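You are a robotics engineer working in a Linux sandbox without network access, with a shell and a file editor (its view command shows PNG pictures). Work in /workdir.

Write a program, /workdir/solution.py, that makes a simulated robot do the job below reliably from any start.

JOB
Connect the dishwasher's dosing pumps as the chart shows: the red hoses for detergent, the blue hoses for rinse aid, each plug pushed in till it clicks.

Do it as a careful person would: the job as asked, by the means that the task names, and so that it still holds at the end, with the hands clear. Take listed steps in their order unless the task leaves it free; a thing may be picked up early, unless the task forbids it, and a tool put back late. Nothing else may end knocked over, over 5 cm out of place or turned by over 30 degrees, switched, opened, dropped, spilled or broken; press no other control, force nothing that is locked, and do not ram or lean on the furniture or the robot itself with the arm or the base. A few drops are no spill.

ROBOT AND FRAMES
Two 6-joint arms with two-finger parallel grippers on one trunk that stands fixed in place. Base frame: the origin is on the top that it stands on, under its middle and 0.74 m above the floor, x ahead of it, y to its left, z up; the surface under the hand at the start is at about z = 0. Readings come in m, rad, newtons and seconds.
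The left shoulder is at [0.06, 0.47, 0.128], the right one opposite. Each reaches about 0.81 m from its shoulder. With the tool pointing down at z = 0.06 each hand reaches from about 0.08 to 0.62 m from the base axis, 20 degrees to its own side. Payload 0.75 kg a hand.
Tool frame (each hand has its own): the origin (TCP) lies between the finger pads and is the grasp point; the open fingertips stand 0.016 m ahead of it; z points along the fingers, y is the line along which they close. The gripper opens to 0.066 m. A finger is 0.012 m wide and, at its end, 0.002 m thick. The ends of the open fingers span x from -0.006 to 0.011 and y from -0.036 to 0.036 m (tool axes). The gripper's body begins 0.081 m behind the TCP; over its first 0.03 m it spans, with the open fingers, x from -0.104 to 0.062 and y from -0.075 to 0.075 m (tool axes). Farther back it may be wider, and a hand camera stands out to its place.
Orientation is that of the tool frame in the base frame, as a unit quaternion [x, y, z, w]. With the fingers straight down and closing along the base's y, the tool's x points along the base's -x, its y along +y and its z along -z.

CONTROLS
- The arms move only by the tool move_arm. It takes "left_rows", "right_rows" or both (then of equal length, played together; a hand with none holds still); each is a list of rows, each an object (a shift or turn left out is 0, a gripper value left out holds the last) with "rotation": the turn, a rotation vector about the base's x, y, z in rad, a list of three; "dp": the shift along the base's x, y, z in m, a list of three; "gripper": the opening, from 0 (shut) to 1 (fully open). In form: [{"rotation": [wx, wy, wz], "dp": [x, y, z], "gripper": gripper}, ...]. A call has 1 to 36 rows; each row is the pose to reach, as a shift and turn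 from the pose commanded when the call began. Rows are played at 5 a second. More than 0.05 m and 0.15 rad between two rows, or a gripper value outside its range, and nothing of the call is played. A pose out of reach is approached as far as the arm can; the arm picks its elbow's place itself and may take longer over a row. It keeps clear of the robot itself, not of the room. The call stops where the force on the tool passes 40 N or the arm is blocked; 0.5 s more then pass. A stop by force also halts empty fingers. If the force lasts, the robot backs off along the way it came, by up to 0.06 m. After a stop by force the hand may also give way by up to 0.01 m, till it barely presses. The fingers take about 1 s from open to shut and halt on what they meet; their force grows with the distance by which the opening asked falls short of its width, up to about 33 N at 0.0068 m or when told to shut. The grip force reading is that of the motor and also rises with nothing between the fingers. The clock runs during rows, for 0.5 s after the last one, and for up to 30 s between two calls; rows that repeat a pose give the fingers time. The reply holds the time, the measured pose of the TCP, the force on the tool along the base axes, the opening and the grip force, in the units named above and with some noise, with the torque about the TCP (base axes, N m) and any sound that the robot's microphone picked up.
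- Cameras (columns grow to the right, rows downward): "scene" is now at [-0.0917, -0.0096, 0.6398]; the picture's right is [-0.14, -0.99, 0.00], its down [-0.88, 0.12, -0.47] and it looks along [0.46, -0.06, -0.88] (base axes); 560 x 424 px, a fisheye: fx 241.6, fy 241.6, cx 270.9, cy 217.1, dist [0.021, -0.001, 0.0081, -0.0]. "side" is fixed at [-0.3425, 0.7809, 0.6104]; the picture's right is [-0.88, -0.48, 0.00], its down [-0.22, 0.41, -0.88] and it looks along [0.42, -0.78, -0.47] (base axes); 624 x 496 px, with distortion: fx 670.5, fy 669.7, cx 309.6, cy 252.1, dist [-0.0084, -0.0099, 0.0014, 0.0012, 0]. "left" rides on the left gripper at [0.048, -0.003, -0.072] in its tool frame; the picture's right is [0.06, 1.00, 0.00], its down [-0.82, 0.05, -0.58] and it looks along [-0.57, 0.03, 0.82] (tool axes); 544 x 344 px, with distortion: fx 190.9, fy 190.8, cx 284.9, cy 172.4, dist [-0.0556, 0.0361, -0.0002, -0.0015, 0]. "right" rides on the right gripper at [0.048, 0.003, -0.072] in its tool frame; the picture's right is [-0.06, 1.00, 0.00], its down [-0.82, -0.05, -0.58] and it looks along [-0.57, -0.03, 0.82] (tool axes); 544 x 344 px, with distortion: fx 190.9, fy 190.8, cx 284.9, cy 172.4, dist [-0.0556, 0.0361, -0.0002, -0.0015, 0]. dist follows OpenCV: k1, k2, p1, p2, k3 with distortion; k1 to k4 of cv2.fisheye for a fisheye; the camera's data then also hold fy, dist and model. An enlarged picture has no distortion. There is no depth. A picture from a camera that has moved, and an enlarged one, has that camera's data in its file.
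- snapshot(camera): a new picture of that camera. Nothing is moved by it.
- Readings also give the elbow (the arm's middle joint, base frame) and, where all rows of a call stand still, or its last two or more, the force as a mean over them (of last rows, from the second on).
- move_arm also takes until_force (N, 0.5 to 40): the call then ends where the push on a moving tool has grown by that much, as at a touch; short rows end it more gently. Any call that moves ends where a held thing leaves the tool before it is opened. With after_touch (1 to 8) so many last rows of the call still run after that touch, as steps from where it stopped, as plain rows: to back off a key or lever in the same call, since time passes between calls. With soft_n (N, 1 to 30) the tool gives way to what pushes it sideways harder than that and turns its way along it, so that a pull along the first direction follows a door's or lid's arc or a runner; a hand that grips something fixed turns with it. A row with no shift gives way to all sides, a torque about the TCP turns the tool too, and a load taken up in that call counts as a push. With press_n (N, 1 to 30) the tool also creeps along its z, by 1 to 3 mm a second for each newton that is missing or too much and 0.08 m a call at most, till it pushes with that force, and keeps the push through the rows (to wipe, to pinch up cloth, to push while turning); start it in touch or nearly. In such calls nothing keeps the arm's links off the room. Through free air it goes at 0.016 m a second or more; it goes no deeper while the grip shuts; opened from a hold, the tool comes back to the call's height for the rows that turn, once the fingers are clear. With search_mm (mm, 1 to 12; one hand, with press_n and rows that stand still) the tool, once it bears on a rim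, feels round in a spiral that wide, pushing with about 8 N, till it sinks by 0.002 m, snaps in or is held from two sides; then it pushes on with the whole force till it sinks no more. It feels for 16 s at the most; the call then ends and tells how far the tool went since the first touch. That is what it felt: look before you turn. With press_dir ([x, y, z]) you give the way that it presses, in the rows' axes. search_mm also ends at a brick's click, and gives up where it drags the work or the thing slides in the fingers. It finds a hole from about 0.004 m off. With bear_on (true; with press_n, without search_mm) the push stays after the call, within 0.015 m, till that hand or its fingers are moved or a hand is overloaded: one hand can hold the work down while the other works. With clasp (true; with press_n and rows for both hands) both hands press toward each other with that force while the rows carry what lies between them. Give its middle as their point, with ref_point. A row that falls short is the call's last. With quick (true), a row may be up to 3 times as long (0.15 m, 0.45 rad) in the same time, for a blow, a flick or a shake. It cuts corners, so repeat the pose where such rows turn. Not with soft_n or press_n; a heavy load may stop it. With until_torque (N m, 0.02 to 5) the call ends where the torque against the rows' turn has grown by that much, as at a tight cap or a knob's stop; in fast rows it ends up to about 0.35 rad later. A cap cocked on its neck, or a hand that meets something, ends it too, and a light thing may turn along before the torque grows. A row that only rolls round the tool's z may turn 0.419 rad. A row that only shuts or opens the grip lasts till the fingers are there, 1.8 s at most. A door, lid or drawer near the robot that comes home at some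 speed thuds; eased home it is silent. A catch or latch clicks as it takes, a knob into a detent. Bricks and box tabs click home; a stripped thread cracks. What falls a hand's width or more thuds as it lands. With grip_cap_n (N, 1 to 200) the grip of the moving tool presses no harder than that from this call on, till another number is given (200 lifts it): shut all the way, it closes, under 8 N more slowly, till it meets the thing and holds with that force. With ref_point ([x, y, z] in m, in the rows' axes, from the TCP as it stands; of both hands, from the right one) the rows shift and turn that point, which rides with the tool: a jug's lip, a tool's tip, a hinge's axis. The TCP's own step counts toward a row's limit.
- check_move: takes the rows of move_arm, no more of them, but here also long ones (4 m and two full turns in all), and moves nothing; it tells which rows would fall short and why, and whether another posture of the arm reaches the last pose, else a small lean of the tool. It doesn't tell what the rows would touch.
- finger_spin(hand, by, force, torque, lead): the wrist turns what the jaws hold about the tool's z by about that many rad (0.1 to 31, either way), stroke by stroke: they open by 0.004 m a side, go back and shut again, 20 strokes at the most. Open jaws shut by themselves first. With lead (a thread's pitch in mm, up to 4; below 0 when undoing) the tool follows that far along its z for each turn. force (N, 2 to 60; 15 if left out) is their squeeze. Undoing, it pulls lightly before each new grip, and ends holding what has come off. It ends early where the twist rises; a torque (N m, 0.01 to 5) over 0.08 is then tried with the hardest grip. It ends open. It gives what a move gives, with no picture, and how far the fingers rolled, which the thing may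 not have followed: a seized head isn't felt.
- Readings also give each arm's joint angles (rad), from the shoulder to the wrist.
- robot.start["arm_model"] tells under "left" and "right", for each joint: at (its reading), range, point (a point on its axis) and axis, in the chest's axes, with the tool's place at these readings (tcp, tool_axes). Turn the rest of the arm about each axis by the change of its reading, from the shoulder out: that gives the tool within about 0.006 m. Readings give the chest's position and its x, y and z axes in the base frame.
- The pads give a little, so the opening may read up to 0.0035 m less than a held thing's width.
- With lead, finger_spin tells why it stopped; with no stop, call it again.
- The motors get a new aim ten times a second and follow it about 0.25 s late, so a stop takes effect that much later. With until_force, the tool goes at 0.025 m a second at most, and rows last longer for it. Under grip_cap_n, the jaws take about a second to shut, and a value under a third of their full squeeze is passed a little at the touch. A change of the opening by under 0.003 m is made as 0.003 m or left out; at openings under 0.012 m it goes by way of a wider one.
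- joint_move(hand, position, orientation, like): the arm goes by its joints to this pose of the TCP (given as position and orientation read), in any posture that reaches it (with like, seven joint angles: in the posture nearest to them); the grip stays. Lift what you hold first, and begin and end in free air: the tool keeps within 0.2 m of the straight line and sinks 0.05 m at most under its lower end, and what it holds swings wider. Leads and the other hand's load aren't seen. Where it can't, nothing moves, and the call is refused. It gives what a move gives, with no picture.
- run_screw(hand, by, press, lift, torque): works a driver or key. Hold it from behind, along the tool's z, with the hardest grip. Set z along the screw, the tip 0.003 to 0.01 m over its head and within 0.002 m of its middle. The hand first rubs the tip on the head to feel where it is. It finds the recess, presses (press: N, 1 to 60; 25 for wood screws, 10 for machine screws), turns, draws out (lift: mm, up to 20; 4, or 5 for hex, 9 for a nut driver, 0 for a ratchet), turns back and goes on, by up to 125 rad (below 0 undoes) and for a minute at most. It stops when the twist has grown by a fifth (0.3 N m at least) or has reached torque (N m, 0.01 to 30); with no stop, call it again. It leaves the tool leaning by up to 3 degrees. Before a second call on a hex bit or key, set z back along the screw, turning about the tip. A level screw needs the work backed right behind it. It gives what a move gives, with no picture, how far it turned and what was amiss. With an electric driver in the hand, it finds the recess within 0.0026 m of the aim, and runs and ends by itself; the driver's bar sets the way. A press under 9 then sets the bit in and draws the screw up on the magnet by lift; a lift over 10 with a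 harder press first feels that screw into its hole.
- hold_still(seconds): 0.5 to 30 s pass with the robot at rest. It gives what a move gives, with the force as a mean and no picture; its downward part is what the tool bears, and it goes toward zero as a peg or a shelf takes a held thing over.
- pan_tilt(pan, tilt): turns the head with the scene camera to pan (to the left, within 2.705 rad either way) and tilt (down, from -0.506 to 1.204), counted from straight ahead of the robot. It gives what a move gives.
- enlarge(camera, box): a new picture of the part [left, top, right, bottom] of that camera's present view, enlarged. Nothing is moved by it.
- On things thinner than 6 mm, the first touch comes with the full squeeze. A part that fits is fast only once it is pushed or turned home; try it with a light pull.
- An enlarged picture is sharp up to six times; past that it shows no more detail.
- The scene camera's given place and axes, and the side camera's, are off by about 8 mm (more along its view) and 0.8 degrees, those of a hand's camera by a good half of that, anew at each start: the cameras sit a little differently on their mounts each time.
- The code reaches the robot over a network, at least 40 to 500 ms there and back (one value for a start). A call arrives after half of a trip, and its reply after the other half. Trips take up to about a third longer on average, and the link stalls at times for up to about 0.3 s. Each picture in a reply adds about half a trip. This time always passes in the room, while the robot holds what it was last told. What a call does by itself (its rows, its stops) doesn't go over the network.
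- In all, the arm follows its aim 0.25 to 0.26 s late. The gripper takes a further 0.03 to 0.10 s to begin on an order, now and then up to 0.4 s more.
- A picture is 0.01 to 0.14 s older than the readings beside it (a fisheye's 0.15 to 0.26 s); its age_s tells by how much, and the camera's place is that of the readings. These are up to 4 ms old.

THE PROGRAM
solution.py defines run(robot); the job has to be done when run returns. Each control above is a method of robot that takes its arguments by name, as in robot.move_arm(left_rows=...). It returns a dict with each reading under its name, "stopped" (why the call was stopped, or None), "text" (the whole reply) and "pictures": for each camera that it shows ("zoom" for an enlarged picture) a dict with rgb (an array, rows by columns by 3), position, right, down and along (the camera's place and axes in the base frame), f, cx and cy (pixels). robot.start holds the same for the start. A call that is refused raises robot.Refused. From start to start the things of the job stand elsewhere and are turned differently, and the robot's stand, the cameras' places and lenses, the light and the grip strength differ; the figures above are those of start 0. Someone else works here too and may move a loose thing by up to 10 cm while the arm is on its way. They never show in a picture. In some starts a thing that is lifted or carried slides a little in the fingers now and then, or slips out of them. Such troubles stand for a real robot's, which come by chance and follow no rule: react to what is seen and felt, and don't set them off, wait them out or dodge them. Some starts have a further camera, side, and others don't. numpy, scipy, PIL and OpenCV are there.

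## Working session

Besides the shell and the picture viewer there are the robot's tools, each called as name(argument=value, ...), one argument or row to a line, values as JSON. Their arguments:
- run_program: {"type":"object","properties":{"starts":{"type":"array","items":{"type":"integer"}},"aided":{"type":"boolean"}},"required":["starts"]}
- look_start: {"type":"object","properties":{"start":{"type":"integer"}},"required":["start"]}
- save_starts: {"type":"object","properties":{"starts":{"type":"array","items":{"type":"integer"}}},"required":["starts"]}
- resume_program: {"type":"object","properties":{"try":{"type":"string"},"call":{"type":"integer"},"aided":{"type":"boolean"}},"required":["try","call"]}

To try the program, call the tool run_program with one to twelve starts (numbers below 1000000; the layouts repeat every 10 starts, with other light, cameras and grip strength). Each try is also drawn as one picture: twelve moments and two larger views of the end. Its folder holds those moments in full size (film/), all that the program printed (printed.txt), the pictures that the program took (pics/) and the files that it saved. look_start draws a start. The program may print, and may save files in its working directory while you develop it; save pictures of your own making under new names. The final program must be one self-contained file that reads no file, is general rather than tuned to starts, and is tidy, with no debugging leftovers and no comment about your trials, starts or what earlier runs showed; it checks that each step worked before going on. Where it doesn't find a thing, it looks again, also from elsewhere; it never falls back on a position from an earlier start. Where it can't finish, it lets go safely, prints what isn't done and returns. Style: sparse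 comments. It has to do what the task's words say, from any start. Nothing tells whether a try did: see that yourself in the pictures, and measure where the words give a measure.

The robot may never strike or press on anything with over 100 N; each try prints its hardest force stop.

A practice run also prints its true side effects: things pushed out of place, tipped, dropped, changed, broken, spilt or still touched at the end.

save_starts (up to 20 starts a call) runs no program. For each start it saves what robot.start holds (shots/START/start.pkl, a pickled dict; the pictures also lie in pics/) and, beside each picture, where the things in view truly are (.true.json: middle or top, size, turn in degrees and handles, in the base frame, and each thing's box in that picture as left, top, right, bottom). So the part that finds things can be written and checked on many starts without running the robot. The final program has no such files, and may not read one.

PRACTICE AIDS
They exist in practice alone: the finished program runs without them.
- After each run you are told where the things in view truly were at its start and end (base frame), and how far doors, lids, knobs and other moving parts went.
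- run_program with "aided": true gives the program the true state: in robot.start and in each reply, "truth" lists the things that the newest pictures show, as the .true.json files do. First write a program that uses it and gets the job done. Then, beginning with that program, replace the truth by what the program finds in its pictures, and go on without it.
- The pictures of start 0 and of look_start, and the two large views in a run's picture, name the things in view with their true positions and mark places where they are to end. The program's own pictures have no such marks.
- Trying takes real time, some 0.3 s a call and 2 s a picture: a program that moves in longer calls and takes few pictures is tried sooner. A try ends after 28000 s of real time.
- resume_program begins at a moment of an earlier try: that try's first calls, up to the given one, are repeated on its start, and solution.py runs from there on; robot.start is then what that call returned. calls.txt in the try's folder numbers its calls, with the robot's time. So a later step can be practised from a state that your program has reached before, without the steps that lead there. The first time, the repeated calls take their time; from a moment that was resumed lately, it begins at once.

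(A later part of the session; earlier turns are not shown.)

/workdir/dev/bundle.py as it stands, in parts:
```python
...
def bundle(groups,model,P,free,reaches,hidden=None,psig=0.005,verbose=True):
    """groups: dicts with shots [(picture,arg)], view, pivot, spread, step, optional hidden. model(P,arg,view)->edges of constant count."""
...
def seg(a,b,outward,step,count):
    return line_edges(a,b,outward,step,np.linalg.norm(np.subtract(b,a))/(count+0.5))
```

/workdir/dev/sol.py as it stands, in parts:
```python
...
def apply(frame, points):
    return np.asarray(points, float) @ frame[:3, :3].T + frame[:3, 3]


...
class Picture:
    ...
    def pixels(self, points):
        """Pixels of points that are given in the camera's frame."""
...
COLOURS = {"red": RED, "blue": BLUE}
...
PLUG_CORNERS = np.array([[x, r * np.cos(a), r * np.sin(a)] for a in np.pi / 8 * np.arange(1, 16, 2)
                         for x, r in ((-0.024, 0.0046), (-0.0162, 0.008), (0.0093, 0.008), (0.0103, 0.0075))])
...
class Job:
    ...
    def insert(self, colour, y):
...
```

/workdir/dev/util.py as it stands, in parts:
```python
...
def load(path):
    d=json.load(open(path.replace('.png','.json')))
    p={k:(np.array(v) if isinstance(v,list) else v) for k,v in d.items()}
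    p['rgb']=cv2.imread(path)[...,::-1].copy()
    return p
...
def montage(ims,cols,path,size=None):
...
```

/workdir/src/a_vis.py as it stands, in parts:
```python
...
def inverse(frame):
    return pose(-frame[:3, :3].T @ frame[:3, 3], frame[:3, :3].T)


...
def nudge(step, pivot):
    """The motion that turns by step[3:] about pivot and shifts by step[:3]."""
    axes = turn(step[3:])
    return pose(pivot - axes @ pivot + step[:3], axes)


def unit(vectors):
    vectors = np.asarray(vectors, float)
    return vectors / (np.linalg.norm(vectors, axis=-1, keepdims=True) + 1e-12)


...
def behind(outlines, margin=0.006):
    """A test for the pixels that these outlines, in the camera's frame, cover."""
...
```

```bash
cd /workdir && cat src/f_job.py
```

```text
TILTS = np.radians([35, 31, 42])
GAP = 0.38
ENTERED, SEATED = 0.004, 0.014
SIGHT_BIAS = np.array([0.001, 0, 0.0007])
HEAD_BOXES = ([85, 110, 290, 335], [250, 110, 455, 335])
Task = namedtuple("Task", "cost colour plug course port")


def grasp(tilt, below=0.0058):
    """The hand's pose in the frame of what it takes, its fingertips so far below the middle."""
    axes = facing(0, tilt)
    return pose(np.array([-0.008, 0, -below]) - axes @ [0.0087, 0, 0.0154], axes)


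def seated(y):
    return pose([SEATED - PLUG_HALF, y, PORT_Z])


def links(colour):
    ports = [y for _, y in CHART[colour]]
    return ports[:2], ports[2:]


def loop(a, b):
    """Roughly where a hose comes to lie between two ports."""
    angles = np.linspace(0, np.pi, 40)
    depth = np.sqrt((HOSE_LENGTH / 2.2)**2 - ((a - b) / 2)**2)
    return np.column_stack([-0.034 - depth * np.sin(angles)**0.7, (a + b) / 2 + (a - b) / 2 * np.cos(angles)])


def nearness(places, place, width):
    return np.exp(-((np.reshape(places, (-1, 2)) - place)**2).sum(1).min(initial=1) / width**2)


class Job:
    def __init__(self, robot):
        self.robot = robot
        self.hands = {"red": Hand(robot, "left"), "blue": Hand(robot, "right")}
        self.done = set()
        self.snags = []

    def park(self, hand):
        home = pose([0.2, hand.arm.hinges[0, 1], 0.3], facing(0, 0.3))
        over = moved(hand.pose, max(0, 0.14 - hand.pose[2, 3]) * np.array([-0.2, 0, 1]))
        hand.go(over, inverse(hand.rig) @ home)

    def head_pictures(self):
        return [Picture(self.robot.enlarge(camera="scene", box=box)["pictures"]["zoom"]) for box in HEAD_BOXES]

    def prepare(self):
        for hand in self.hands.values():
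            self.park(hand)
        self.robot.pan_tilt(pan=0, tilt=1.15)
        whole = Picture(self.robot.snapshot(camera="scene")["pictures"]["scene"])
        fit = find_rig_from_head(whole, self.head_pictures())
        self.head_view, rig, along = fit.view, whole.camera @ fit.view, whole.camera[:3, 2]
        rig = pose(rig[:3, 3] - along * rig[2, 3] / along[2], turn(heading(rig) * Z))
        for hand in self.hands.values():
            hand.rig = rig
            hand.find_fingers()

    def line_up(self, colour):
        """Sets a hand's readings right by a first sight of its pump."""
        hand, pump = self.hands[colour], np.array([0, np.mean([y for _, y in CHART[colour][1:3]]), 0.065])

        def sight(back, aside, doubt):
            hand.go(pose([-back, pump[1] + aside, 0.03 + 0.8 * back], facing(0, TILTS[0])), gripper=1, within=0.008)
            return hand.find_rig([hand.shoot(), hand.shoot(pump, 0.6)], pump, doubt)

        found = any(sight(0.11, aside, 0.02) and sight(0.06, 0, 0.003) for aside in (0, 0.02, -0.02))
        self.park(hand)
        return found

    def hoses(self, plan, colour):
        """The unfinished hoses, each as its two ends, its course, and the port that its first end sits in."""
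        begun = [y for link in links(colour) for y in link if self.done & set(link) == {y}]
        count = sum(y not in self.done for _, y in CHART[colour])
        ends = [seated(y) for y in begun] + [plug for _, plug in plan.plugs(colour, count)]
        if len(ends) < 2:
            return []
        return [(ends[i], ends[j], course, begun[i] if i < len(begun) else None)
                for (i, j), (cost, course) in plan.pairs(colour, ends).items() if cost < 80 and j >= len(begun)]

    def tasks(self, plan):
        """What could be done next, the most promising first."""
        hoses = [(colour, *hose) for colour in COLOURS for hose in self.hoses(plan, colour)]
        loops = [loop(*link) for colour in COLOURS for link in links(colour) if set(link) <= self.done]
        tasks = []
        for colour, a, b, course, taken in hoses:
            others = [hose for hose in hoses if hose[3] is not course]
            lying = np.concatenate([np.zeros((0, 2))] + loops + [hose[3] for hose in others])
            shoulder = apply(inverse(self.hands[colour].rig), self.hands[colour].arm.hinges[0])[:2]
            for link in links(colour):
                if taken in link:
                    tasks.append(Task(-3, colour, b, course[::-1], link[1 - link.index(taken)]))
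                if taken is not None or self.done & set(link):
                    continue
                covers = sum(nearness(loop(*link), end[:2, 3], 0.03) for hose in others for end in hose[1:3])
                astray = abs(np.mean(link) - (a[1, 3] + b[1, 3]) / 2)
                for end, mate, way in ((a, b, course), (b, a, course[::-1])):
                    port = max(link) if end[1, 3] > mate[1, 3] else min(link)
                    carry, spread = seated(port)[:2, 3] - end[:2, 3], unit(mate[:2, 3] - end[:2, 3])
                    swung = mate[:2, 3] + 0.4 * carry + 0.045 * spread
                    cramped = np.clip((0.21 - np.linalg.norm(swung - shoulder)) / 0.03, 0, 1)
                    cost = 0.2 * covers + 5 * astray + 0.3 * nearness(lying, swung, 0.03) + 0.3 * cramped
                    tasks.append(Task(cost, colour, end, way, port))
        return sorted(tasks, key=lambda task: task.cost + 2 * plan.crowding(task.plug) + self.snagged(task.plug))

    def snagged(self, plug):
        """How often a plug has given trouble where it lies."""
        return sum(np.linalg.norm(place - plug[:2, 3]) < 0.025 for place in self.snags)

    def hold_for(self, hand, thing, tilts, below=0.0058):
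        holds = (grasp(tilt, below) for tilt in tilts)
        return next((hold for hold in holds if hand.reaches(*self.descent(hand, thing @ hold), thing @ hold)), None)

    def descent(self, hand, goal):
        over = moved(goal, 0.1 * Z)
        return moved(hand.pose, difference(over, hand.pose) / 2), over, moved(goal, 0.03 * Z)

    def step(self, plan, tasks):
        """Connects one plug, or else draws the most promising one to where it can be taken."""
        rival = [task for task in tasks if task.cost < tasks[0].cost + 0.4]
        for task in rival:
            hand, snags = self.hands[task.colour], self.snagged(task.plug)
            clear = snags % 2 == 1 if plan.crowding(task.plug) > 0.12 else snags % 3 < 2
            hold = self.hold_for(hand, task.plug, TILTS) if clear else None
            if hold is not None:
                break
        else:
            task = tasks[0]
            hand = self.hands[task.colour]
        if hold is None:
            self.draw_clear(plan, task)
        elif self.pick(task, hold):
            if plan.cover(task.plug, (-20, 35), (11, 24)) + plan.cover(task.plug, (16, 35), (0, 11)) > 0.05:
                hand.go(moved(hand.pose, apply(task.plug, [-0.035, 0, 0.003]) - task.plug[:3, 3]), pace=0.01)
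            if self.insert(task.colour, task.port):
                self.done.add(task.port)
            elif hand.arm.width > 0.01:
                self.set_down(plan, task)
        if task.port not in self.done:
            self.snags.append(task.plug[:2, 3])
        self.let_go(hand)
        self.park(hand)

    def free_spot(self, plan, task, near, least=0):
        """A place close to near where the plug would lie clear of the hoses and within reach."""
        hand = self.hands[task.colour]
        spots = np.stack(np.meshgrid(np.arange(-0.18, -0.055, 0.01), near[1] + np.arange(-0.15, 0.15, 0.01), 0), -1)
        spots = spots.reshape(-1, 3)
        clearance = plan.clearance(np.vstack([apply(task.plug, 0.012 * X)[:2], task.course[:24]]))
        room = np.min([plan.at(clearance, spots + x * X) for x in (-0.03, -0.01, 0.01, 0.03)], 0)
        placed, away = apply(hand.rig, spots)[:, :2], np.linalg.norm(spots[:, :2] - near, axis=1)
        shortfalls = [0.035 - room, 0.24 - np.linalg.norm(placed - hand.arm.hinges[0, :2], axis=1),
                      0.17 - np.linalg.norm(placed, axis=1), least - away,
                      np.linalg.norm(spots[:, :2] - task.course[-1], axis=1) - 0.7 * HOSE_LENGTH]
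        return spots[np.argmin(away + 5 * np.clip(shortfalls, 0, None).sum(0))]

    def draw_clear(self, plan, task):
        """Takes the hose close behind a plug that can't be taken, and draws the plug to a free spot."""
        hand, course = self.hands[task.colour], task.course
        shift = self.free_spot(plan, task, task.plug[:2, 3], 0.04) - task.plug[:3, 3] * [1, 1, 0]
        for i in range(3, len(course) // 2, 2):
            ahead = unit(course[i - 2] - course[i + 2])
            yaw = np.arctan2(ahead[1], ahead[0])
            part = pose([*course[i], HOSE_RADIUS], turn(((yaw + np.pi / 2) % np.pi - np.pi / 2) * Z))
            hold = self.hold_for(hand, part, (0.6, 0.3), HOSE_RADIUS) if plan.crowding(part) < 0.05 else None
            if hold is not None:
                break
        else:
            return
        grip = part @ hold
        if not (hand.go(*self.descent(hand, grip), gripper=0.45, within=0.004) and hand.go(grip, within=0.002)):
            return
        hand.arm.grip(0)
        if 0.002 < hand.arm.width < 0.01:
            back = 0.03 * np.append(-ahead, 0) * (plan.crowding(task.plug) > 0.05)
            swing = np.clip(-heading(task.plug), -0.6, 0.6) * (i < 12) * Z
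            goal = moved(grip, np.append(shift + task.plug[:3, 3] - part[:3, 3] - turn(swing) @ (task.plug[:3, 3] - part[:3, 3]), swing))
            hand.go(moved(grip, back + 0.008 * Z), moved(goal, 0.015 * Z), moved(goal, 0.002 * Z), pace=0.012)

    def pick(self, task, hold):
        hand, plug = self.hands[task.colour], task.plug
        if not hand.go(*self.descent(hand, plug @ hold), gripper=GAP, within=0.004):
            return False
        for height, search in ((0.006, (0.016, 0.002)), (0, (0.004, 0.002))):
            plug = hand.find_plug(hand.shoot(plug[:3, 3], 0.45), task.colour, plug,
                                  [0.008, 0.008, 0.003, 0.01, 0.015, 0.08], [search, search, 0, 0, 0, (0.15, 0.05)])
            if plug is None or not hand.go(moved(plug @ hold, height * Z), within=0.002 if height else 0.0012):
                return False
        hand.arm.grip(0)
        hand.held = inverse(hand.pose) @ plug
        hand.held[1, 3] = 0
        return self.check_grip(task.colour)

    def check_grip(self, colour):
        """Measures how the plug sits in the fingers."""
        hand = self.hands[colour]
        if not 0.012 < hand.arm.width < 0.0165:
            return False
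        picture = hand.shoot(hand.plug[:3, 3], 0.3)
        for slip in (1, 3):
            search = [(0.004 * slip, 0.001), (0.001, 0.001), (0.002 * slip, 0.001), 0, (0.1 * slip, 0.04), 0]
            spread = [0.002 * slip, 0.0005, 0.001 * slip, 0.01, 0.025 * slip, 0.015]
            plug = hand.find_plug(picture, colour, hand.plug, spread, search)
            if plug is not None:
                hand.held = inverse(hand.pose) @ plug
                return True
        return False

    def insert(self, colour, y):
        hand, port, aside = self.hands[colour], np.array([0, y, PORT_Z]), np.zeros(3)

        def at(depth):
            return pose(port + SIGHT_BIAS + aside + (depth - PLUG_HALF) * X, turn(lean * X)) @ inverse(hand.held)

        def sight(doubt):
            return (self.check_grip(colour) and 0.5 < np.arcsin(hand.held[2, 0]) < 0.9
                    and hand.find_rig([hand.shoot(port + 0.018 * Z, 0.6)], port, doubt))

        start = hand.pose
        for lean in np.sign(y) * np.radians([0, 10, 20, 30, 40]):
            lifted = moved(start, [min(0, at(-0.024)[0, 3] - start[0, 3]), 0, 0.06])
            way = lifted, moved(at(-0.024), 0.03 * Z), at(-0.024)
            if hand.reaches(*way):
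                break
        hand.go(*way, within=0.004, pace=0.02)
        if hand.arm.stopped or not sight(0.004):
            return False
        for attempt in range(8):
            aside = 0.0008 * (attempt > 1) * turn(2.4 * attempt * X) @ Z
            hand.go(at(-0.014), within=0.0015)
            if not sight(0.0015):
                return False
            hand.go(at(-0.003), within=0.0007)
            clicked = self.push(hand, at)
            hand.arm.relax()
            if clicked:
                return True
        return False

    def push(self, hand, at):
        """Pushes along the port's axis, harder while the plug sticks, till it clicks."""
        force = 0
        for _ in range(25):
            before = hand.depth
            hand.press(at(before + 0.0015), force)
            if "snap" in hand.arm.heard:
                hand.press(at(hand.depth), 12)
                return True
            if hand.depth - before < 0.0008:
                force += 4 if hand.depth > ENTERED else 2
            if hand.arm.stopped or force > (28 if hand.depth > ENTERED else 10):
                break
        return False

    def let_go(self, hand):
        hand.arm.grip(max(GAP, hand.arm.width / 0.066))
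        hand.held = None
        hand.go(moved(hand.pose, 0.01 * Z - 0.025 * hand.pose[:3, 2]), pace=0.015)

    def set_down(self, plan, task):
        hand = self.hands[task.colour]
        down = pose(self.free_spot(plan, task, hand.plug[:2, 3]) + (PLUG_Z + 0.003) * Z) @ inverse(hand.held)
        back = moved(hand.pose, min(0, -0.015 - hand.depth) * X)
        hand.go(back, moved(down, 0.05 * Z), moved(down, 0.008 * Z), pace=0.015)
        hand.go(down)

    def work(self):
        self.prepare()
        for colour in COLOURS:
            self.line_up(colour)
        for _ in range(24):
            plan = Plan(self.head_pictures(), self.head_view)
            tasks = self.tasks(plan)
            if not tasks:
                break
            self.step(plan, tasks)


def run(robot):
    Job(robot).work()
```

```bash
cd /workdir && cat dev/dbg.py dev/tap.py dev/bundle.py dev/replay.py dev/st.py dev/m.py build.py dev/lg.sh; ls runs | tail -20; ls dev
```

```text
import io, functools, traceback
OUT = io.StringIO(); SHORT = []
def P(*a): print(f'[{len(LOG)-1}]', *a, file=OUT)
_fit = fit_view; LAST = {}; KEEP = []
def fit_view(pictures, edges_of, *a, **k):
    f = _fit(pictures, edges_of, *a, **k); LAST['fit'] = f
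    im = overlay(pictures[-1], f.view, edges_of(f.view))[::-1, ::-1, ::-1]
    cv2.imwrite(f'ov_{len(LOG)-1:03d}.jpg', im)
    return f
def truth_near(hand, p):
    try:
        T = [t for t in hand.robot.last.get('truth', []) if 'plug' in t['name']]
        q = apply(hand.rig, p[:3, 3]); t = min(T, key=lambda t: np.linalg.norm(q - t['centre']))
        return f"truth {t['centre']} {t['yaw']+90} {t['tilt']}"
    except Exception: return ''
def wrap(cls, name, after):
    f = getattr(cls, name)
    @functools.wraps(f)
    def g(self, *a, **k):
        r = f(self, *a, **k); after(self, r, *a, **k); return r
    setattr(cls, name, g)
def tipof(h): 
    p = h.pose @ h.held; t = apply(p, PLUG_HALF * X); y = min((y for c in CHART.values() for _, y in c), key=lambda y: abs(y - t[1]))
    return (t - [0, y, PORT_Z]) * 1000
def a_go(h, r, *goals, **k):
    P(' go', h.side, goals[-1][:3, 3] * 1000, 'miss', difference(h.pose, goals[-1])[:3] * 1000, 'F', h.arm.force, r, h.arm.stopped or '', h.arm.heard, '' if h.held is None else f'tip {tipof(h)}')
wrap(Hand, 'go', a_go)
wrap(Hand, 'find_fingers', lambda h, r: P('fingers', r, ff(LAST['fit'])))
wrap(Hand, 'find_rig', lambda h, r, *a: P('rig', r, h.error * 1000, ff(LAST['fit']), '' if h.held is None else f'tip {tipof(h)}'))
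wrap(Hand, 'find_plug', lambda h, r, *a: P('plug', None if r is None else mm(r) + truth_near(h, r), ff(LAST['fit'])))
wrap(Job, 'check_grip', lambda j, r, c: P('grip', r, j.hands[c].arm.width, mm(grasp(TILTS[0]) @ j.hands[c].held), f"{LAST['fit'].share:.2f}"))
def tr(h):
    try:
        t = apply(h.plug, PLUG_HALF * X); y = min((y for c in CHART.values() for _, y in c), key=lambda y: abs(y - t[1]))
        T = [t for t in h.robot.last['truth'] if 'plug' in t['name']]; x0 = 0.3 if h.rig[0, 3] > 0.275 else 0.25
        t = min(T, key=lambda t: np.linalg.norm(np.array(t['centre']) - [x0 - 0.024, y + 0.02, 0.04]))
        e = (h.plug[:3, 3] - np.array(t['centre']) + [x0, 0.02, 0]) * 1000
        return f"T{(np.array(t['centre']) - [x0 - 0.024, y + 0.02, 0.04]) * 1000} {t['yaw'] + 90:.0f} {t['tilt'] - 90} E{e}"
    except Exception: return ''
wrap(Hand, 'press', lambda h, r, g, f: P('  press', f, tipof(h), tr(h), h.arm.force, h.arm.heard, h.arm.stopped or ''))
wrap(Hand, 'reaches', lambda h, r, *g: P('  reaches', r, mm(g[-1])[:24], '' if r else h.robot.last['text'][22:150]))
CUR = {}
def a_tasks(j, r, plan):
    CUR['im'] = np.ascontiguousarray(plan.rgb.astype('u1')); CUR['n'] = len(LOG) - 1
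    P('TASKS', [(round(float(t.cost), 2), round(float(plan.crowding(t.plug)), 2), t.colour[0], str(t.plug[:2, 3] * 1000), t.port) for t in r[:5]])
    cv2.imwrite(f"plan_{CUR['n']:03d}.jpg", CUR['im'][::-1, ::-1, ::-1]); SHORT.append(f"|{CUR['n']}")
def arrow(a, b, colour):
    px = lambda p: tuple(np.round(1000 * (np.asarray(p)[:2] - Plan.CORNER)[::-1]).astype(np.int32))
    cv2.arrowedLine(CUR['im'], px(a), px(b), colour, 2); cv2.imwrite(f"plan_{CUR['n']:03d}.jpg", CUR['im'][::-1, ::-1, ::-1])
wrap(Job, 'tasks', a_tasks)
wrap(Job, 'free_spot', lambda j, r, plan, t, *a: (arrow(t.plug[:3, 3], r, (255, 255, 0)), P('SPOT', r * 1000)))
wrap(Job, 'pick', lambda j, r, t, h: (arrow(t.plug[:3, 3], [0, t.port], (0, 255, 0)), P('PICK', r, mm(t.plug), t.port), SHORT.append(f'{t.port}' + ('' if r else ' NOPICK'))))
wrap(Job, 'draw_clear', lambda j, r, plan, t: (P('DRAW', mm(t.plug), j.hands[t.colour].arm.width), SHORT.append(f'draw{t.port}')))
wrap(Plan, 'plugs', lambda p, r, c, n: P('plugs', c, [(round(float(a), 2), str(q[:2, 3] * 1000), round(np.degrees(heading(q)))) for a, q in r]))
wrap(Plan, 'trace', lambda p, r, *a: P('trace', [round(float(c)) for c, _ in r]))
wrap(Job, 'push', lambda j, r, h, at: (P('PUSH', r), SHORT.append('+' if r else 'j' if h.depth > ENTERED else 'm')))
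wrap(Job, 'insert', lambda j, r, *a: (P('INSERT', r), SHORT.append('' if r else ' NOINS')))
_init = Job.__init__
def init(self, robot):
    global JOB; JOB = self; _init(self, robot)
Job.__init__ = init
_run = run
def run(robot):
    try: _run(Tap(robot))
    except Exception: traceback.print_exc(file=OUT); print(traceback.format_exc()[-600:])
    finally:
        dump(); open('dbg.txt', 'w').write(OUT.getvalue()); print(''.join(x if x[:1] != '|' else x + ':' for x in SHORT)[-900:])


import pickle, time
np.set_printoptions(precision=1, suppress=True, linewidth=200)
LOG = []
class Tap:
    def __init__(self, robot):
        self._r = robot; self.start = robot.start; self.Refused = robot.Refused; self.last = robot.start
        LOG.append(('start', {}, {k: v for k, v in robot.start.items() if k != 'pictures'}))
    def __getattr__(self, name):
        f = getattr(self._r, name)
        def call(**kw):
            r = f(**kw); self.last = r
            LOG.append((name, kw, {k: v for k, v in r.items() if k != 'pictures'}))
            return r
        return call
def dump():
    pickle.dump(LOG, open('log.pkl', 'wb'))
def ori(yaw, tilt):
    return turn(Z*np.radians(yaw)) @ turn(-Y*np.radians(tilt)) @ np.diag([-1., 1, -1])
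def overlay(pic,view,edges,k=1,gamma=0.7):
    im=cv2.resize((255*(pic.rgb/255)**gamma).astype('u1'),None,fx=k,fy=k,interpolation=cv2.INTER_CUBIC)
    for u,v in (pic.pixels(apply(view,edges[:,0]))+0.5)*k-0.5:
        if abs(u)<5000 and abs(v)<5000: cv2.circle(im,(int(u*16),int(v*16)),8,(0,255,0),-1,cv2.LINE_AA,4)
    return im
def mm(f): return f'{f[:3,3]*1000}{np.degrees(turn_vector(f[:3,:3]))}'
def ff(f): return f'(share {f.share:.2f} n {f.count:.0f} sd {f.doubt[:3]*1000}{np.degrees(f.doubt[3:])})'
from vis import *
def bundle(groups,model,P,free,reaches,hidden=None,psig=0.005,verbose=True):
    """groups: dicts with shots [(picture,arg)], view, pivot, spread, step, optional hidden. model(P,arg,view)->edges of constant count."""
    P=dict(P); P00=dict(P); n=len(free)
    for reach in reaches:
        H=np.eye(n)/psig**2; g=np.array([P[k]-P00[k] for k in free])/psig**2; back=[]; tot=0; sq=0
        for G in groups:
            st=G['step']; Js=[];Jp=[];ms=[];ws=[]
            for pic,arg in G['shots']:
                now=G['view']@nudge(st,G['pivot']); E=model(P,arg,now); span=max(2,int(reach*pic.focal[0]))
                found,normal,clear,seen=find_edges(pic,now,E,span,G.get('hidden'))
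                sc=max(0.6,span/4)
                f=lambda E,v: ((pic.pixels(apply(v,E[seen,0]))-found[seen])*normal[seen]).sum(1)/sc
                m=f(E,now); ms.append(m); ws.append(0.3*clear[seen]/(1+m**2/2)**2)
                Js.append(np.column_stack([(f(E,G['view']@nudge(st+d,G['pivot']))-m)/1e-5 for d in 1e-5*np.eye(6)]))
                Jp.append(np.column_stack([(f(model({**P,k:P[k]+1e-6},arg,now),now)-m)/1e-6 for k in free]) if n else np.zeros((len(m),0)))
            m,w,Js,Jp=map(np.concatenate,(ms,ws,Js,Jp)); pr=np.diag(1/np.square(G['spread']))
            A=Js.T*w@Js+pr; B=Js.T*w@Jp; b=Js.T*w@m+pr@st; Ai=np.linalg.inv(A)
            H+=Jp.T*w@Jp-B.T@Ai@B; g+=Jp.T*w@m-B.T@Ai@b; back.append((Ai,B,b)); tot+=w.sum()/0.3; sq+=(w*m*m).sum()/0.3; G['score']=(w.sum()/0.3,len(w)); G['sd']=np.sqrt(np.diag(Ai))
        d=-np.linalg.solve(H,g) if n else np.zeros(0)
        for k,x in zip(free,d): P[k]+=x
        for G,(Ai,B,b) in zip(groups,back): G['step']=G['step']-Ai@(b+B@d)
        if verbose: print(reach,round(tot),round(np.sqrt(sq/tot),3))
    if n and verbose: print({k:(round(float(P[k])*1000,2),round(float(s)*1000,2)) for k,s in zip(free,np.sqrt(np.diag(np.linalg.inv(H))))})
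    return P
def seg(a,b,outward,step,count):
    return line_edges(a,b,outward,step,np.linalg.norm(np.subtract(b,a))/(count+0.5))
import sys,pickle,glob; sys.path.insert(0,'/workdir/dev')
from util import load
class Replay:
    class Refused(Exception): pass
    def __init__(s,d):
        s.L=pickle.load(open(d+'/log.pkl','rb')); fs=sorted(glob.glob(d+'/pics/*.png'))
        s.start=dict(s.L[0][2],pictures={f.split('_')[-1][:-4]:load(f) for f in fs if '/000_' in f})
        fs=[f for f in fs if '/000_' not in f]; s.i=0
        s.pics=dict(zip([i for i,l in enumerate(s.L) if l[0] in('snapshot','enlarge')],fs))
    def reply(s,i):
        r=dict(s.L[i][2])
        if i in s.pics: r['pictures']={s.pics[i].split('_')[-1][:-4]:load(s.pics[i])}
        return r
    def __getattr__(s,name):
        def call(**kw):
            s.i+=1; assert s.L[s.i][0]==name,(s.i,name,s.L[s.i][0]); s.last=s.reply(s.i); return s.last
        return call
import sys,re,glob,numpy as np
np.set_printoptions(precision=1,suppress=True,linewidth=200)
f=lambda s:np.array(s.split(),float)
for d in sorted(sum((glob.glob(f'runs/{a}_start*') for a in sys.argv[1:]),[])):
    rows=[]; port=None
    for l in open(d+'/dbg.txt'):
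        if ' PICK ' in l: port=l.split()[-1]
        m=re.search(r'press (\d+) \[(.*?)\] T\[(.*?)\] (\S+) (\S+) E\[(.*?)\] \[(.*?)\] (\w*)',l)
        if m: rows.append((int(m[1]),f(m[2]),f(m[3]),float(m[4]),float(m[5]),f(m[6]),f(m[7]),m[8]))
        if ' PUSH ' in l and rows:
            E=np.array([r[5] for r in rows if r[2][0]<9] or [[0,0,0]]); sn=[r for r in rows if r[7]=='snap']
            print(d[-6:],port.rjust(6),l.split()[-1][0],'n',len(rows),'E',E.mean(0),'maxF',max(r[0] for r in rows),int(min(r[6][0] for r in rows)),'pitch',[int(r[4]) for r in rows if r[2][0]>4][:7],'end',rows[-1][1],rows[-1][2][0]); rows=[]
import sys,glob; sys.path.insert(0,'dev')
from util import *
fs=[]; d=None
for a in sys.argv[2:]:
    if '_start' in a: d='runs/'+a; continue
    if '-' in a and a[0].isdigit():
        lo,hi=map(int,a.split('-')); fs+=[f for f in sorted(glob.glob(d+'/ov_*.jpg')) if lo<=int(f[-7:-4])<=hi]
    elif a[0]=='p': fs+=sorted(glob.glob(d+'/plan_*.jpg')) if a=='p' else glob.glob(d+f'/plan_{int(a[1:]):03d}.jpg')
    elif a[0]=='r': fs+=glob.glob(d+f'/pics/{int(a[1:]):03d}_*.png')
    else: fs+=glob.glob(d+f'/ov_{int(a):03d}.jpg')
ims=[]
for f in fs:
    im=cv2.imread(f)[...,::-1]
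    if 'plan' in f: im=cv2.resize(im[:400,80:920],None,fx=0.65,fy=0.65,interpolation=cv2.INTER_AREA)
    im=np.ascontiguousarray(im); cv2.putText(im,f.split('start')[1].replace('.jpg',''),(4,14),0,0.5,(255,255,0)); ims.append(im)
montage(ims,int(sys.argv[1]),'pics/a.png')
import sys,glob
parts=sorted(glob.glob('/workdir/src/*.py'))
if len(sys.argv)>1: parts+=['/workdir/dev/tap.py']+[f'/workdir/dev/{a}.py' for a in sys.argv[1:]]
text=''.join(open(p).read() for p in parts)
compile(text,'solution','exec'); open('/workdir/solution.py','w').write(text)
open('/workdir/dev/sol.py','w').write(''.join(open(p).read() for p in sorted(glob.glob('/workdir/src/*.py'))))
#!/bin/bash
# lg.sh RUN FROM TO
awk -v a=$2 -v b=$3 '{n=substr($1,2)+0; if(n>=a&&n<=b)print}' runs/$1/dbg.txt | grep -vE "plugs |trace " | sed -E 's/ sd \[[^]]*\]\[[^]]*\]//; s/ +/ /g; s/go (right|left) //; s/\[ /[/g; s/ True *$//' | cut -c1-${4:-170}
014_start22
014_start23
014_start24
014_start25
014_start28
014_start29
014_start36
014_start37
015_start0
015_start1
015_start2
015_start5
016_start0
017_start0
018_start0
019_start2
020_start0
020_start5
020_start6
020_start9
b1.py
base.py
bundle.py
d020_0.pkl
d020_5.pkl
d020_6.pkl
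d020_9.pkl
dbg.py
e1.py
e2.py
e3.py
e4.py
k1.py
k2.py
k3.py
l1.py
l2.py
lg.sh
m.py
p1.py
p2.py
plot1.py
rect.py
replay.py
rigfit.pkl
rigm.py
s1.py
s2.py
sol.py
sol020.py
st.py
t1.py
t2.py
t3.py
t4.py
t5.py
t6.py
t7.py
tap.py
util.py
v1.py
v2.py
vis.py
x1.py
```

```bash
cd /workdir && cat dev/util.py && python3 build.py dbg && cat > dev/q1.py <<'E'
import sys,pickle; sys.path.insert(0,'dev')
from util import *
from sol import *
D=sum((pickle.load(open(f'dev/d020_{s}.pkl','rb')) for s in (0,5,6,9)),[])
PL=[d for d in D if d['kind']=='plug']
print(len(PL)); print(PL[0].keys())
import collections
print(collections.Counter((d['held'] is not None, d['out'] is not None) for d in PL))
for k,v in PL[3].items(): print(k, str(v)[:300])
E
python3 dev/q1.py
```

```text
import json, cv2, numpy as np
def load(path):
    d=json.load(open(path.replace('.png','.json')))
    p={k:(np.array(v) if isinstance(v,list) else v) for k,v in d.items()}
    p['rgb']=cv2.imread(path)[...,::-1].copy()
    return p
def ray(p,uv):
    uv=np.atleast_2d(np.array(uv,float))
    x=(uv[:,0]-p['cx'])/p['f']; y=(uv[:,1]-p['cy'])/p.get('fy',p['f'])
    return x[:,None]*p['right']+y[:,None]*p['down']+p['along']
def hit(p,uv,axis,val):
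    d=ray(p,uv); t=(val-p['position'][axis])/d[:,axis]
    return p['position']+t[:,None]*d
def montage(ims,cols,path,size=None):
    if size: ims=[cv2.resize(i,size,interpolation=cv2.INTER_AREA) for i in ims]
    h=max(i.shape[0] for i in ims); w=max(i.shape[1] for i in ims)
    rows=-(-len(ims)//cols); M=np.zeros((rows*h,cols*w,3),np.uint8)
    for k,i in enumerate(ims):
        if i.ndim==2: i=np.dstack([i]*3)
        M[k//cols*h:k//cols*h+i.shape[0],k%cols*w:k%cols*w+i.shape[1]]=i
    cv2.imwrite(path,M[...,::-1])
327
dict_keys(['kind', 's', 'i', 'file', 'colour', 'view', 'guess', 'spread', 'search', 'fingers', 'out', 'held', 'tool_view', 'width', 'truth', 'pose'])
Counter({(False, True): 136, (True, True): 116, (True, False): 75})
kind plug
s 0
i 44
file runs/020_start0/pics/051_zoom.png
colour red
view [[-0.05291694  0.99831899 -0.0236432  -0.02937252]
 [ 0.34215724  0.04036943  0.93877512 -0.03373862]
 [ 0.93815149  0.04158741 -0.3437183   0.15564046]
 [ 0.          0.          0.          1.        ]]
guess [[ 9.99989710e-01 -8.14378237e-05  4.53577968e-03 -4.73040978e-02]
 [ 1.01020529e-04  9.99990675e-01 -4.31732287e-03  3.05438160e-02]
 [-4.53538579e-03  4.31773666e-03  9.99980394e-01  3.77171468e-02]
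 [ 0.00000000e+00  0.00000000e+00  0.00000000e+00  1.00000000e+00]]
spread [0.002, 0.0005, 0.001, 0.01, 0.025, 0.015]
search [(0.004, 0.001), (0.001, 0.001), (0.002, 0.001), 0, (0.1, 0.04), 0]
fingers [array([[ 0.0162131 ,  0.05598744,  0.05120071],
       [ 0.01518393,  0.04604915,  0.05797753],
       [ 0.01415475,  0.03611087,  0.06475434],
       [ 0.01312558,  0.02617258,  0.07153115],
       [ 0.01209641,  0.0162343 ,  0.07830796],
       [ 0.01106724,  0.00629601,  0.08508477],
       [ 0.
out [[ 9.99982369e-01  7.84662556e-04  5.88603034e-03 -4.74324029e-02]
 [-7.58528464e-04  9.99989851e-01 -4.44093914e-03  3.05416549e-02]
 [-5.88945525e-03  4.43639612e-03  9.99972816e-01  3.79456329e-02]
 [ 0.00000000e+00  0.00000000e+00  0.00000000e+00  1.00000000e+00]]
held [[-8.18820973e-01 -8.29934365e-04 -5.74048365e-01 -2.44436278e-03]
 [-1.57578916e-03  9.99998437e-01  8.01946624e-04  1.32211544e-04]
 [ 5.74046802e-01  1.56122991e-03 -8.18821001e-01  1.49242034e-02]
 [ 0.00000000e+00  0.00000000e+00  0.00000000e+00  1.00000000e+00]]
tool_view [[ 0.05851427  0.99827079 -0.00561372  0.00282621]
 [-0.81639913  0.04461598 -0.57576199 -0.00669179]
 [-0.57451592  0.03827333  0.81759807  0.08595683]
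 [ 0.          0.          0.          1.        ]]
width 0.0137
truth [{'name': 'red hose', 'centre': [0.1, 0.283, 0.004], 'corners': [[0.024, 0.283, 0.003], [0.038, 0.244, 0.003], [0.197, 0.27, 0.007], [0.18, 0.34, 0.007]], 'top_z': 0.007}, {'name': 'red hose plug', 'centre': [0.201, 0.345, 0.007], 'size': [0.016, 0.016, 0.048], 'yaw': -76.0, 'tilt': 90, 'foot_top_z'
pose [[-0.82141624 -0.00165357  0.57032678 -0.05782339]
 [ 0.00156571  0.99998549  0.00515432  0.03033851]
 [-0.57032702  0.00512681 -0.82140173  0.04858115]
 [ 0.          0.          0.          1.        ]]
```

```bash
cd /workdir && cat > dev/q2.py <<'E'
import sys,pickle; sys.path.insert(0,'dev')
from util import *
from sol import *
D=sum((pickle.load(open(f'dev/d020_{s}.pkl','rb')) for s in (0,5,6,9)),[])
PL=[d for d in D if d['kind']=='plug' and d['held'] is not None]
seen=set(); U=[]
for d in PL:
    if d['file'] not in seen: seen.add(d['file']); U.append(d)
pick=[[d for d in U if d['s']==s and d['colour']==c and (d['out'] is not None)==ok][k] for s,c,ok,k in ((0,'red',True,2),(5,'blue',True,4),(6,'red',False,0),(9,'blue',False,0))]
ims=[]
for d in pick:
    p=Picture(load(d['file'])); v=d['view']@(d['out'] if d['out'] is not None else d['guess'])
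    k=2
    im=cv2.resize((255*(p.rgb/255)**0.6).astype('u1'),None,fx=k,fy=k,interpolation=cv2.INTER_CUBIC)
    px=(p.pixels(apply(v,PLUG_CORNERS))+0.5)*k-0.5
    for u in px: cv2.circle(im,tuple(np.round(u).astype(int)),2,(0,255,0),-1)
    c=px.mean(0).astype(int)
    ims.append(im[:, max(0,c[0]-300):c[0]+300][::-1,::-1]); print(d['file'],p.focal,p.size)
montage(ims,2,'pics/a.png')
E
python3 dev/q2.py
```

```text
Traceback (most recent call last):
  File "/workdir/dev/q2.py", line 9, in <module>
    pick=[[d for d in U if d['s']==s and d['colour']==c and (d['out'] is not None)==ok][k] for s,c,ok,k in ((0,'red',True,2),(5,'blue',True,4),(6,'red',False,0),(9,'blue',False,0))]
          ~~~~~~~~~~~~~~~~~~~~~~~~~~~~~~~~~~~~~~~~~~~~~~~~~~~~~~~~~~~~~~~~~~~~~~~~~~~~~^^^
IndexError: list index out of range
```

View /workdir/pics/a.png

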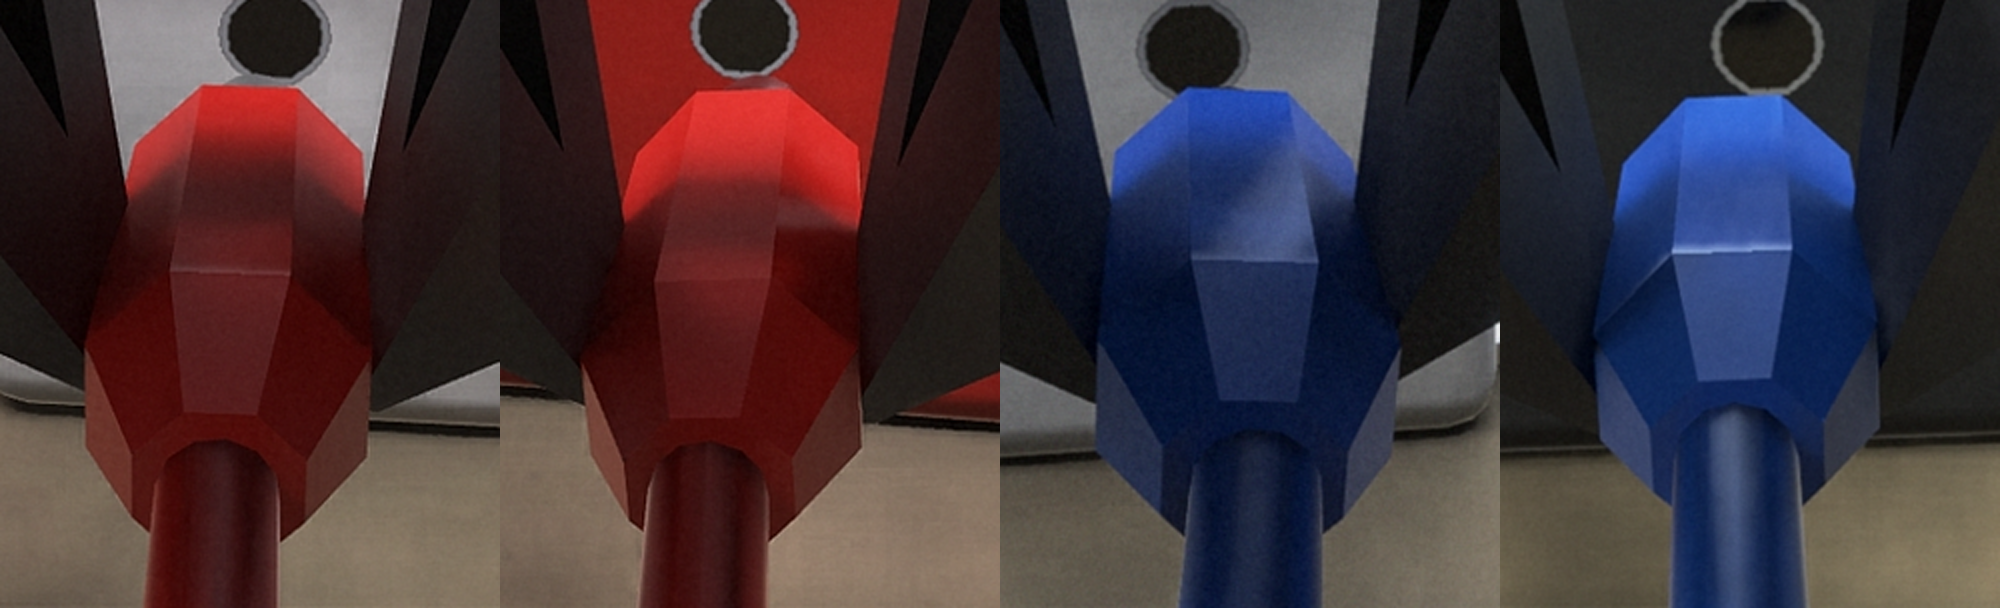

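```bash
cd /workdir && sed -i 's/^from vis import \*/from sol import */' dev/bundle.py && cat > dev/q2.py <<'E'
import sys,pickle; sys.path.insert(0,'dev')
from util import *
from bundle import *
np.set_printoptions(precision=2,suppress=True,linewidth=200)
D=sum((pickle.load(open(f'dev/d020_{s}.pkl','rb')) for s in (0,5,6,9)),[])
PL=[d for d in D if d['kind']=='plug']
seen=set(); U=[]
for d in PL:
    if d['file'] not in seen and d['out'] is not None: seen.add(d['file']); U.append(d)
A=np.pi/8*np.arange(1,16,2)
def model(P,colour,view):
    rings=np.array([[[x,r*np.cos(a),r*np.sin(a)] for a in A] for x,r in ((P['x0'],P['r0']),(P['x1'],P['r1']),(P['x2'],P['r2']))])
    eye=inverse(view)[:3,3]
    nxt=np.roll(rings,-1,1)
    nrm=np.cross(nxt[:-1]-rings[:-1],rings[1:]-rings[:-1])
    vis=((eye-rings[:-1])*nrm).sum(-1)>0
    vis=np.vstack([np.full(8,eye[0]<P['x0']),vis,np.full(8,eye[0]>P['x2'])])
    out=[]
    paling=COLOURS[colour].mean()-COLOURS[colour]
    for k in range(3):
        for i in range(8):
            cand=[(rings[k,i],nxt[k,i],vis[k,i],vis[k+1,i],7 if k else 4)]
            if k<2: cand.append((rings[k,i],rings[k+1,i],vis[k+1,i-1],vis[k+1,i],24 if k else 10))
            for a,b,v,w,n in cand:
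                if k<2 and i in (4,5,6) and b[0]<0 and (a[2]+b[2])<-0.005 and abs(a[1]+b[1])<0.009: continue
                if v or w: out.append(seg(a,b,unit(a+b+0.012*X),np.zeros(3),n))
    return np.concatenate(out)
if __name__=='__main__':
  for held in (True,False):
    G=[dict(shots=[(Picture(load(d['file'])),d['colour'])],view=d['view']@d['out'],pivot=np.zeros(3),spread=[.003]*3+[.1]*3,step=np.zeros(6),hidden=behind(d['fingers'],0),d=d) for d in [u for u in U if (u['held'] is not None)==held][::3]]
    P=dict(x0=-.024,r0=.0046,x1=-.0162,r1=.008,x2=.01,r2=.008)
    P=bundle(G,model,P,['x0','r0','r2','x2'],[0.012,0.008,0.005,0.005,0.004,0.003])
    S=np.array([g['step'] for g in G]); print(S[:,:3].mean(0)*1000,np.degrees(S[:,3:].mean(0)),S[:,:3].std(0)*1000,np.degrees(S[:,3:].std(0)))
    print(np.round([g['score'][0]/g['score'][1] for g in G],2))
    ims=[]
    for g in G[::7][:6]:
        p,c=g['shots'][0]; v=g['view']@nudge(g['step'],g['pivot']); k=2
        im=cv2.resize((255*(p.rgb/255)**0.6).astype('u1'),None,fx=k,fy=k,interpolation=cv2.INTER_CUBIC)
        px=(p.pixels(apply(v,model(P,c,v)[:,0]))+0.5)*k-0.5
        for u in px: cv2.circle(im,tuple(np.round(u*16).astype(int)),14,(0,255,0),-1,cv2.LINE_AA,4)
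        c=px.mean(0).astype(int); ims.append(im[:, max(0,c[0]-220):c[0]+220][::-1,::-1])
    montage(ims,3,f'pics/a{int(held)}.png')
E
python3 dev/q2.py
```

```text
0.012 4729 0.483
0.008 5838 0.247
0.005 5884 0.227
0.005 5920 0.215
0.004 5801 0.246
0.003 5684 0.275
{'x0': (-24.17, 0.03), 'r0': (4.5, 0.0), 'r2': (8.0, 0.02), 'x2': (9.86, 0.14)}
[-0.27  0.   -0.03] [-0.2   0.59  0.01] [0.45 0.06 0.21] [2.45 0.38 0.14]
[0.85 0.81 0.74 0.79 0.88 0.86 0.87 0.84 0.81 0.78 0.88 0.91 0.92 0.88 0.87 0.83 0.88 0.84 0.83 0.89 0.86 0.91 0.86 0.9  0.85 0.94 0.92 0.92 0.83 0.8  0.91 0.76 0.91 0.9  0.84 0.92 0.89 0.83 0.87]
0.012 7487 0.515
0.008 9138 0.36
0.005 9160 0.356
0.005 9509 0.313
0.004 9576 0.302
0.003 9587 0.3
{'x0': (-24.2, 0.03), 'r0': (4.49, 0.01), 'r2': (8.0, 0.02), 'x2': (9.85, 0.11)}
[-0.1   0.   -0.15] [-0.98  0.6  -0.01] [0.38 0.08 0.32] [3.12 0.5  0.15]
[0.77 0.76 0.85 0.84 0.86 0.86 0.75 0.85 0.72 0.88 0.87 0.87 0.86 0.89 0.79 0.81 0.91 0.85 0.85 0.82 0.8  0.91 0.72 0.89 0.81 0.93 0.82 0.89 0.71 0.89 0.9  0.86 0.84 0.78 0.91 0.87 0.84 0.89 0.92
 0.87 0.76 0.88 0.79 0.79 0.75 0.9 ]
```

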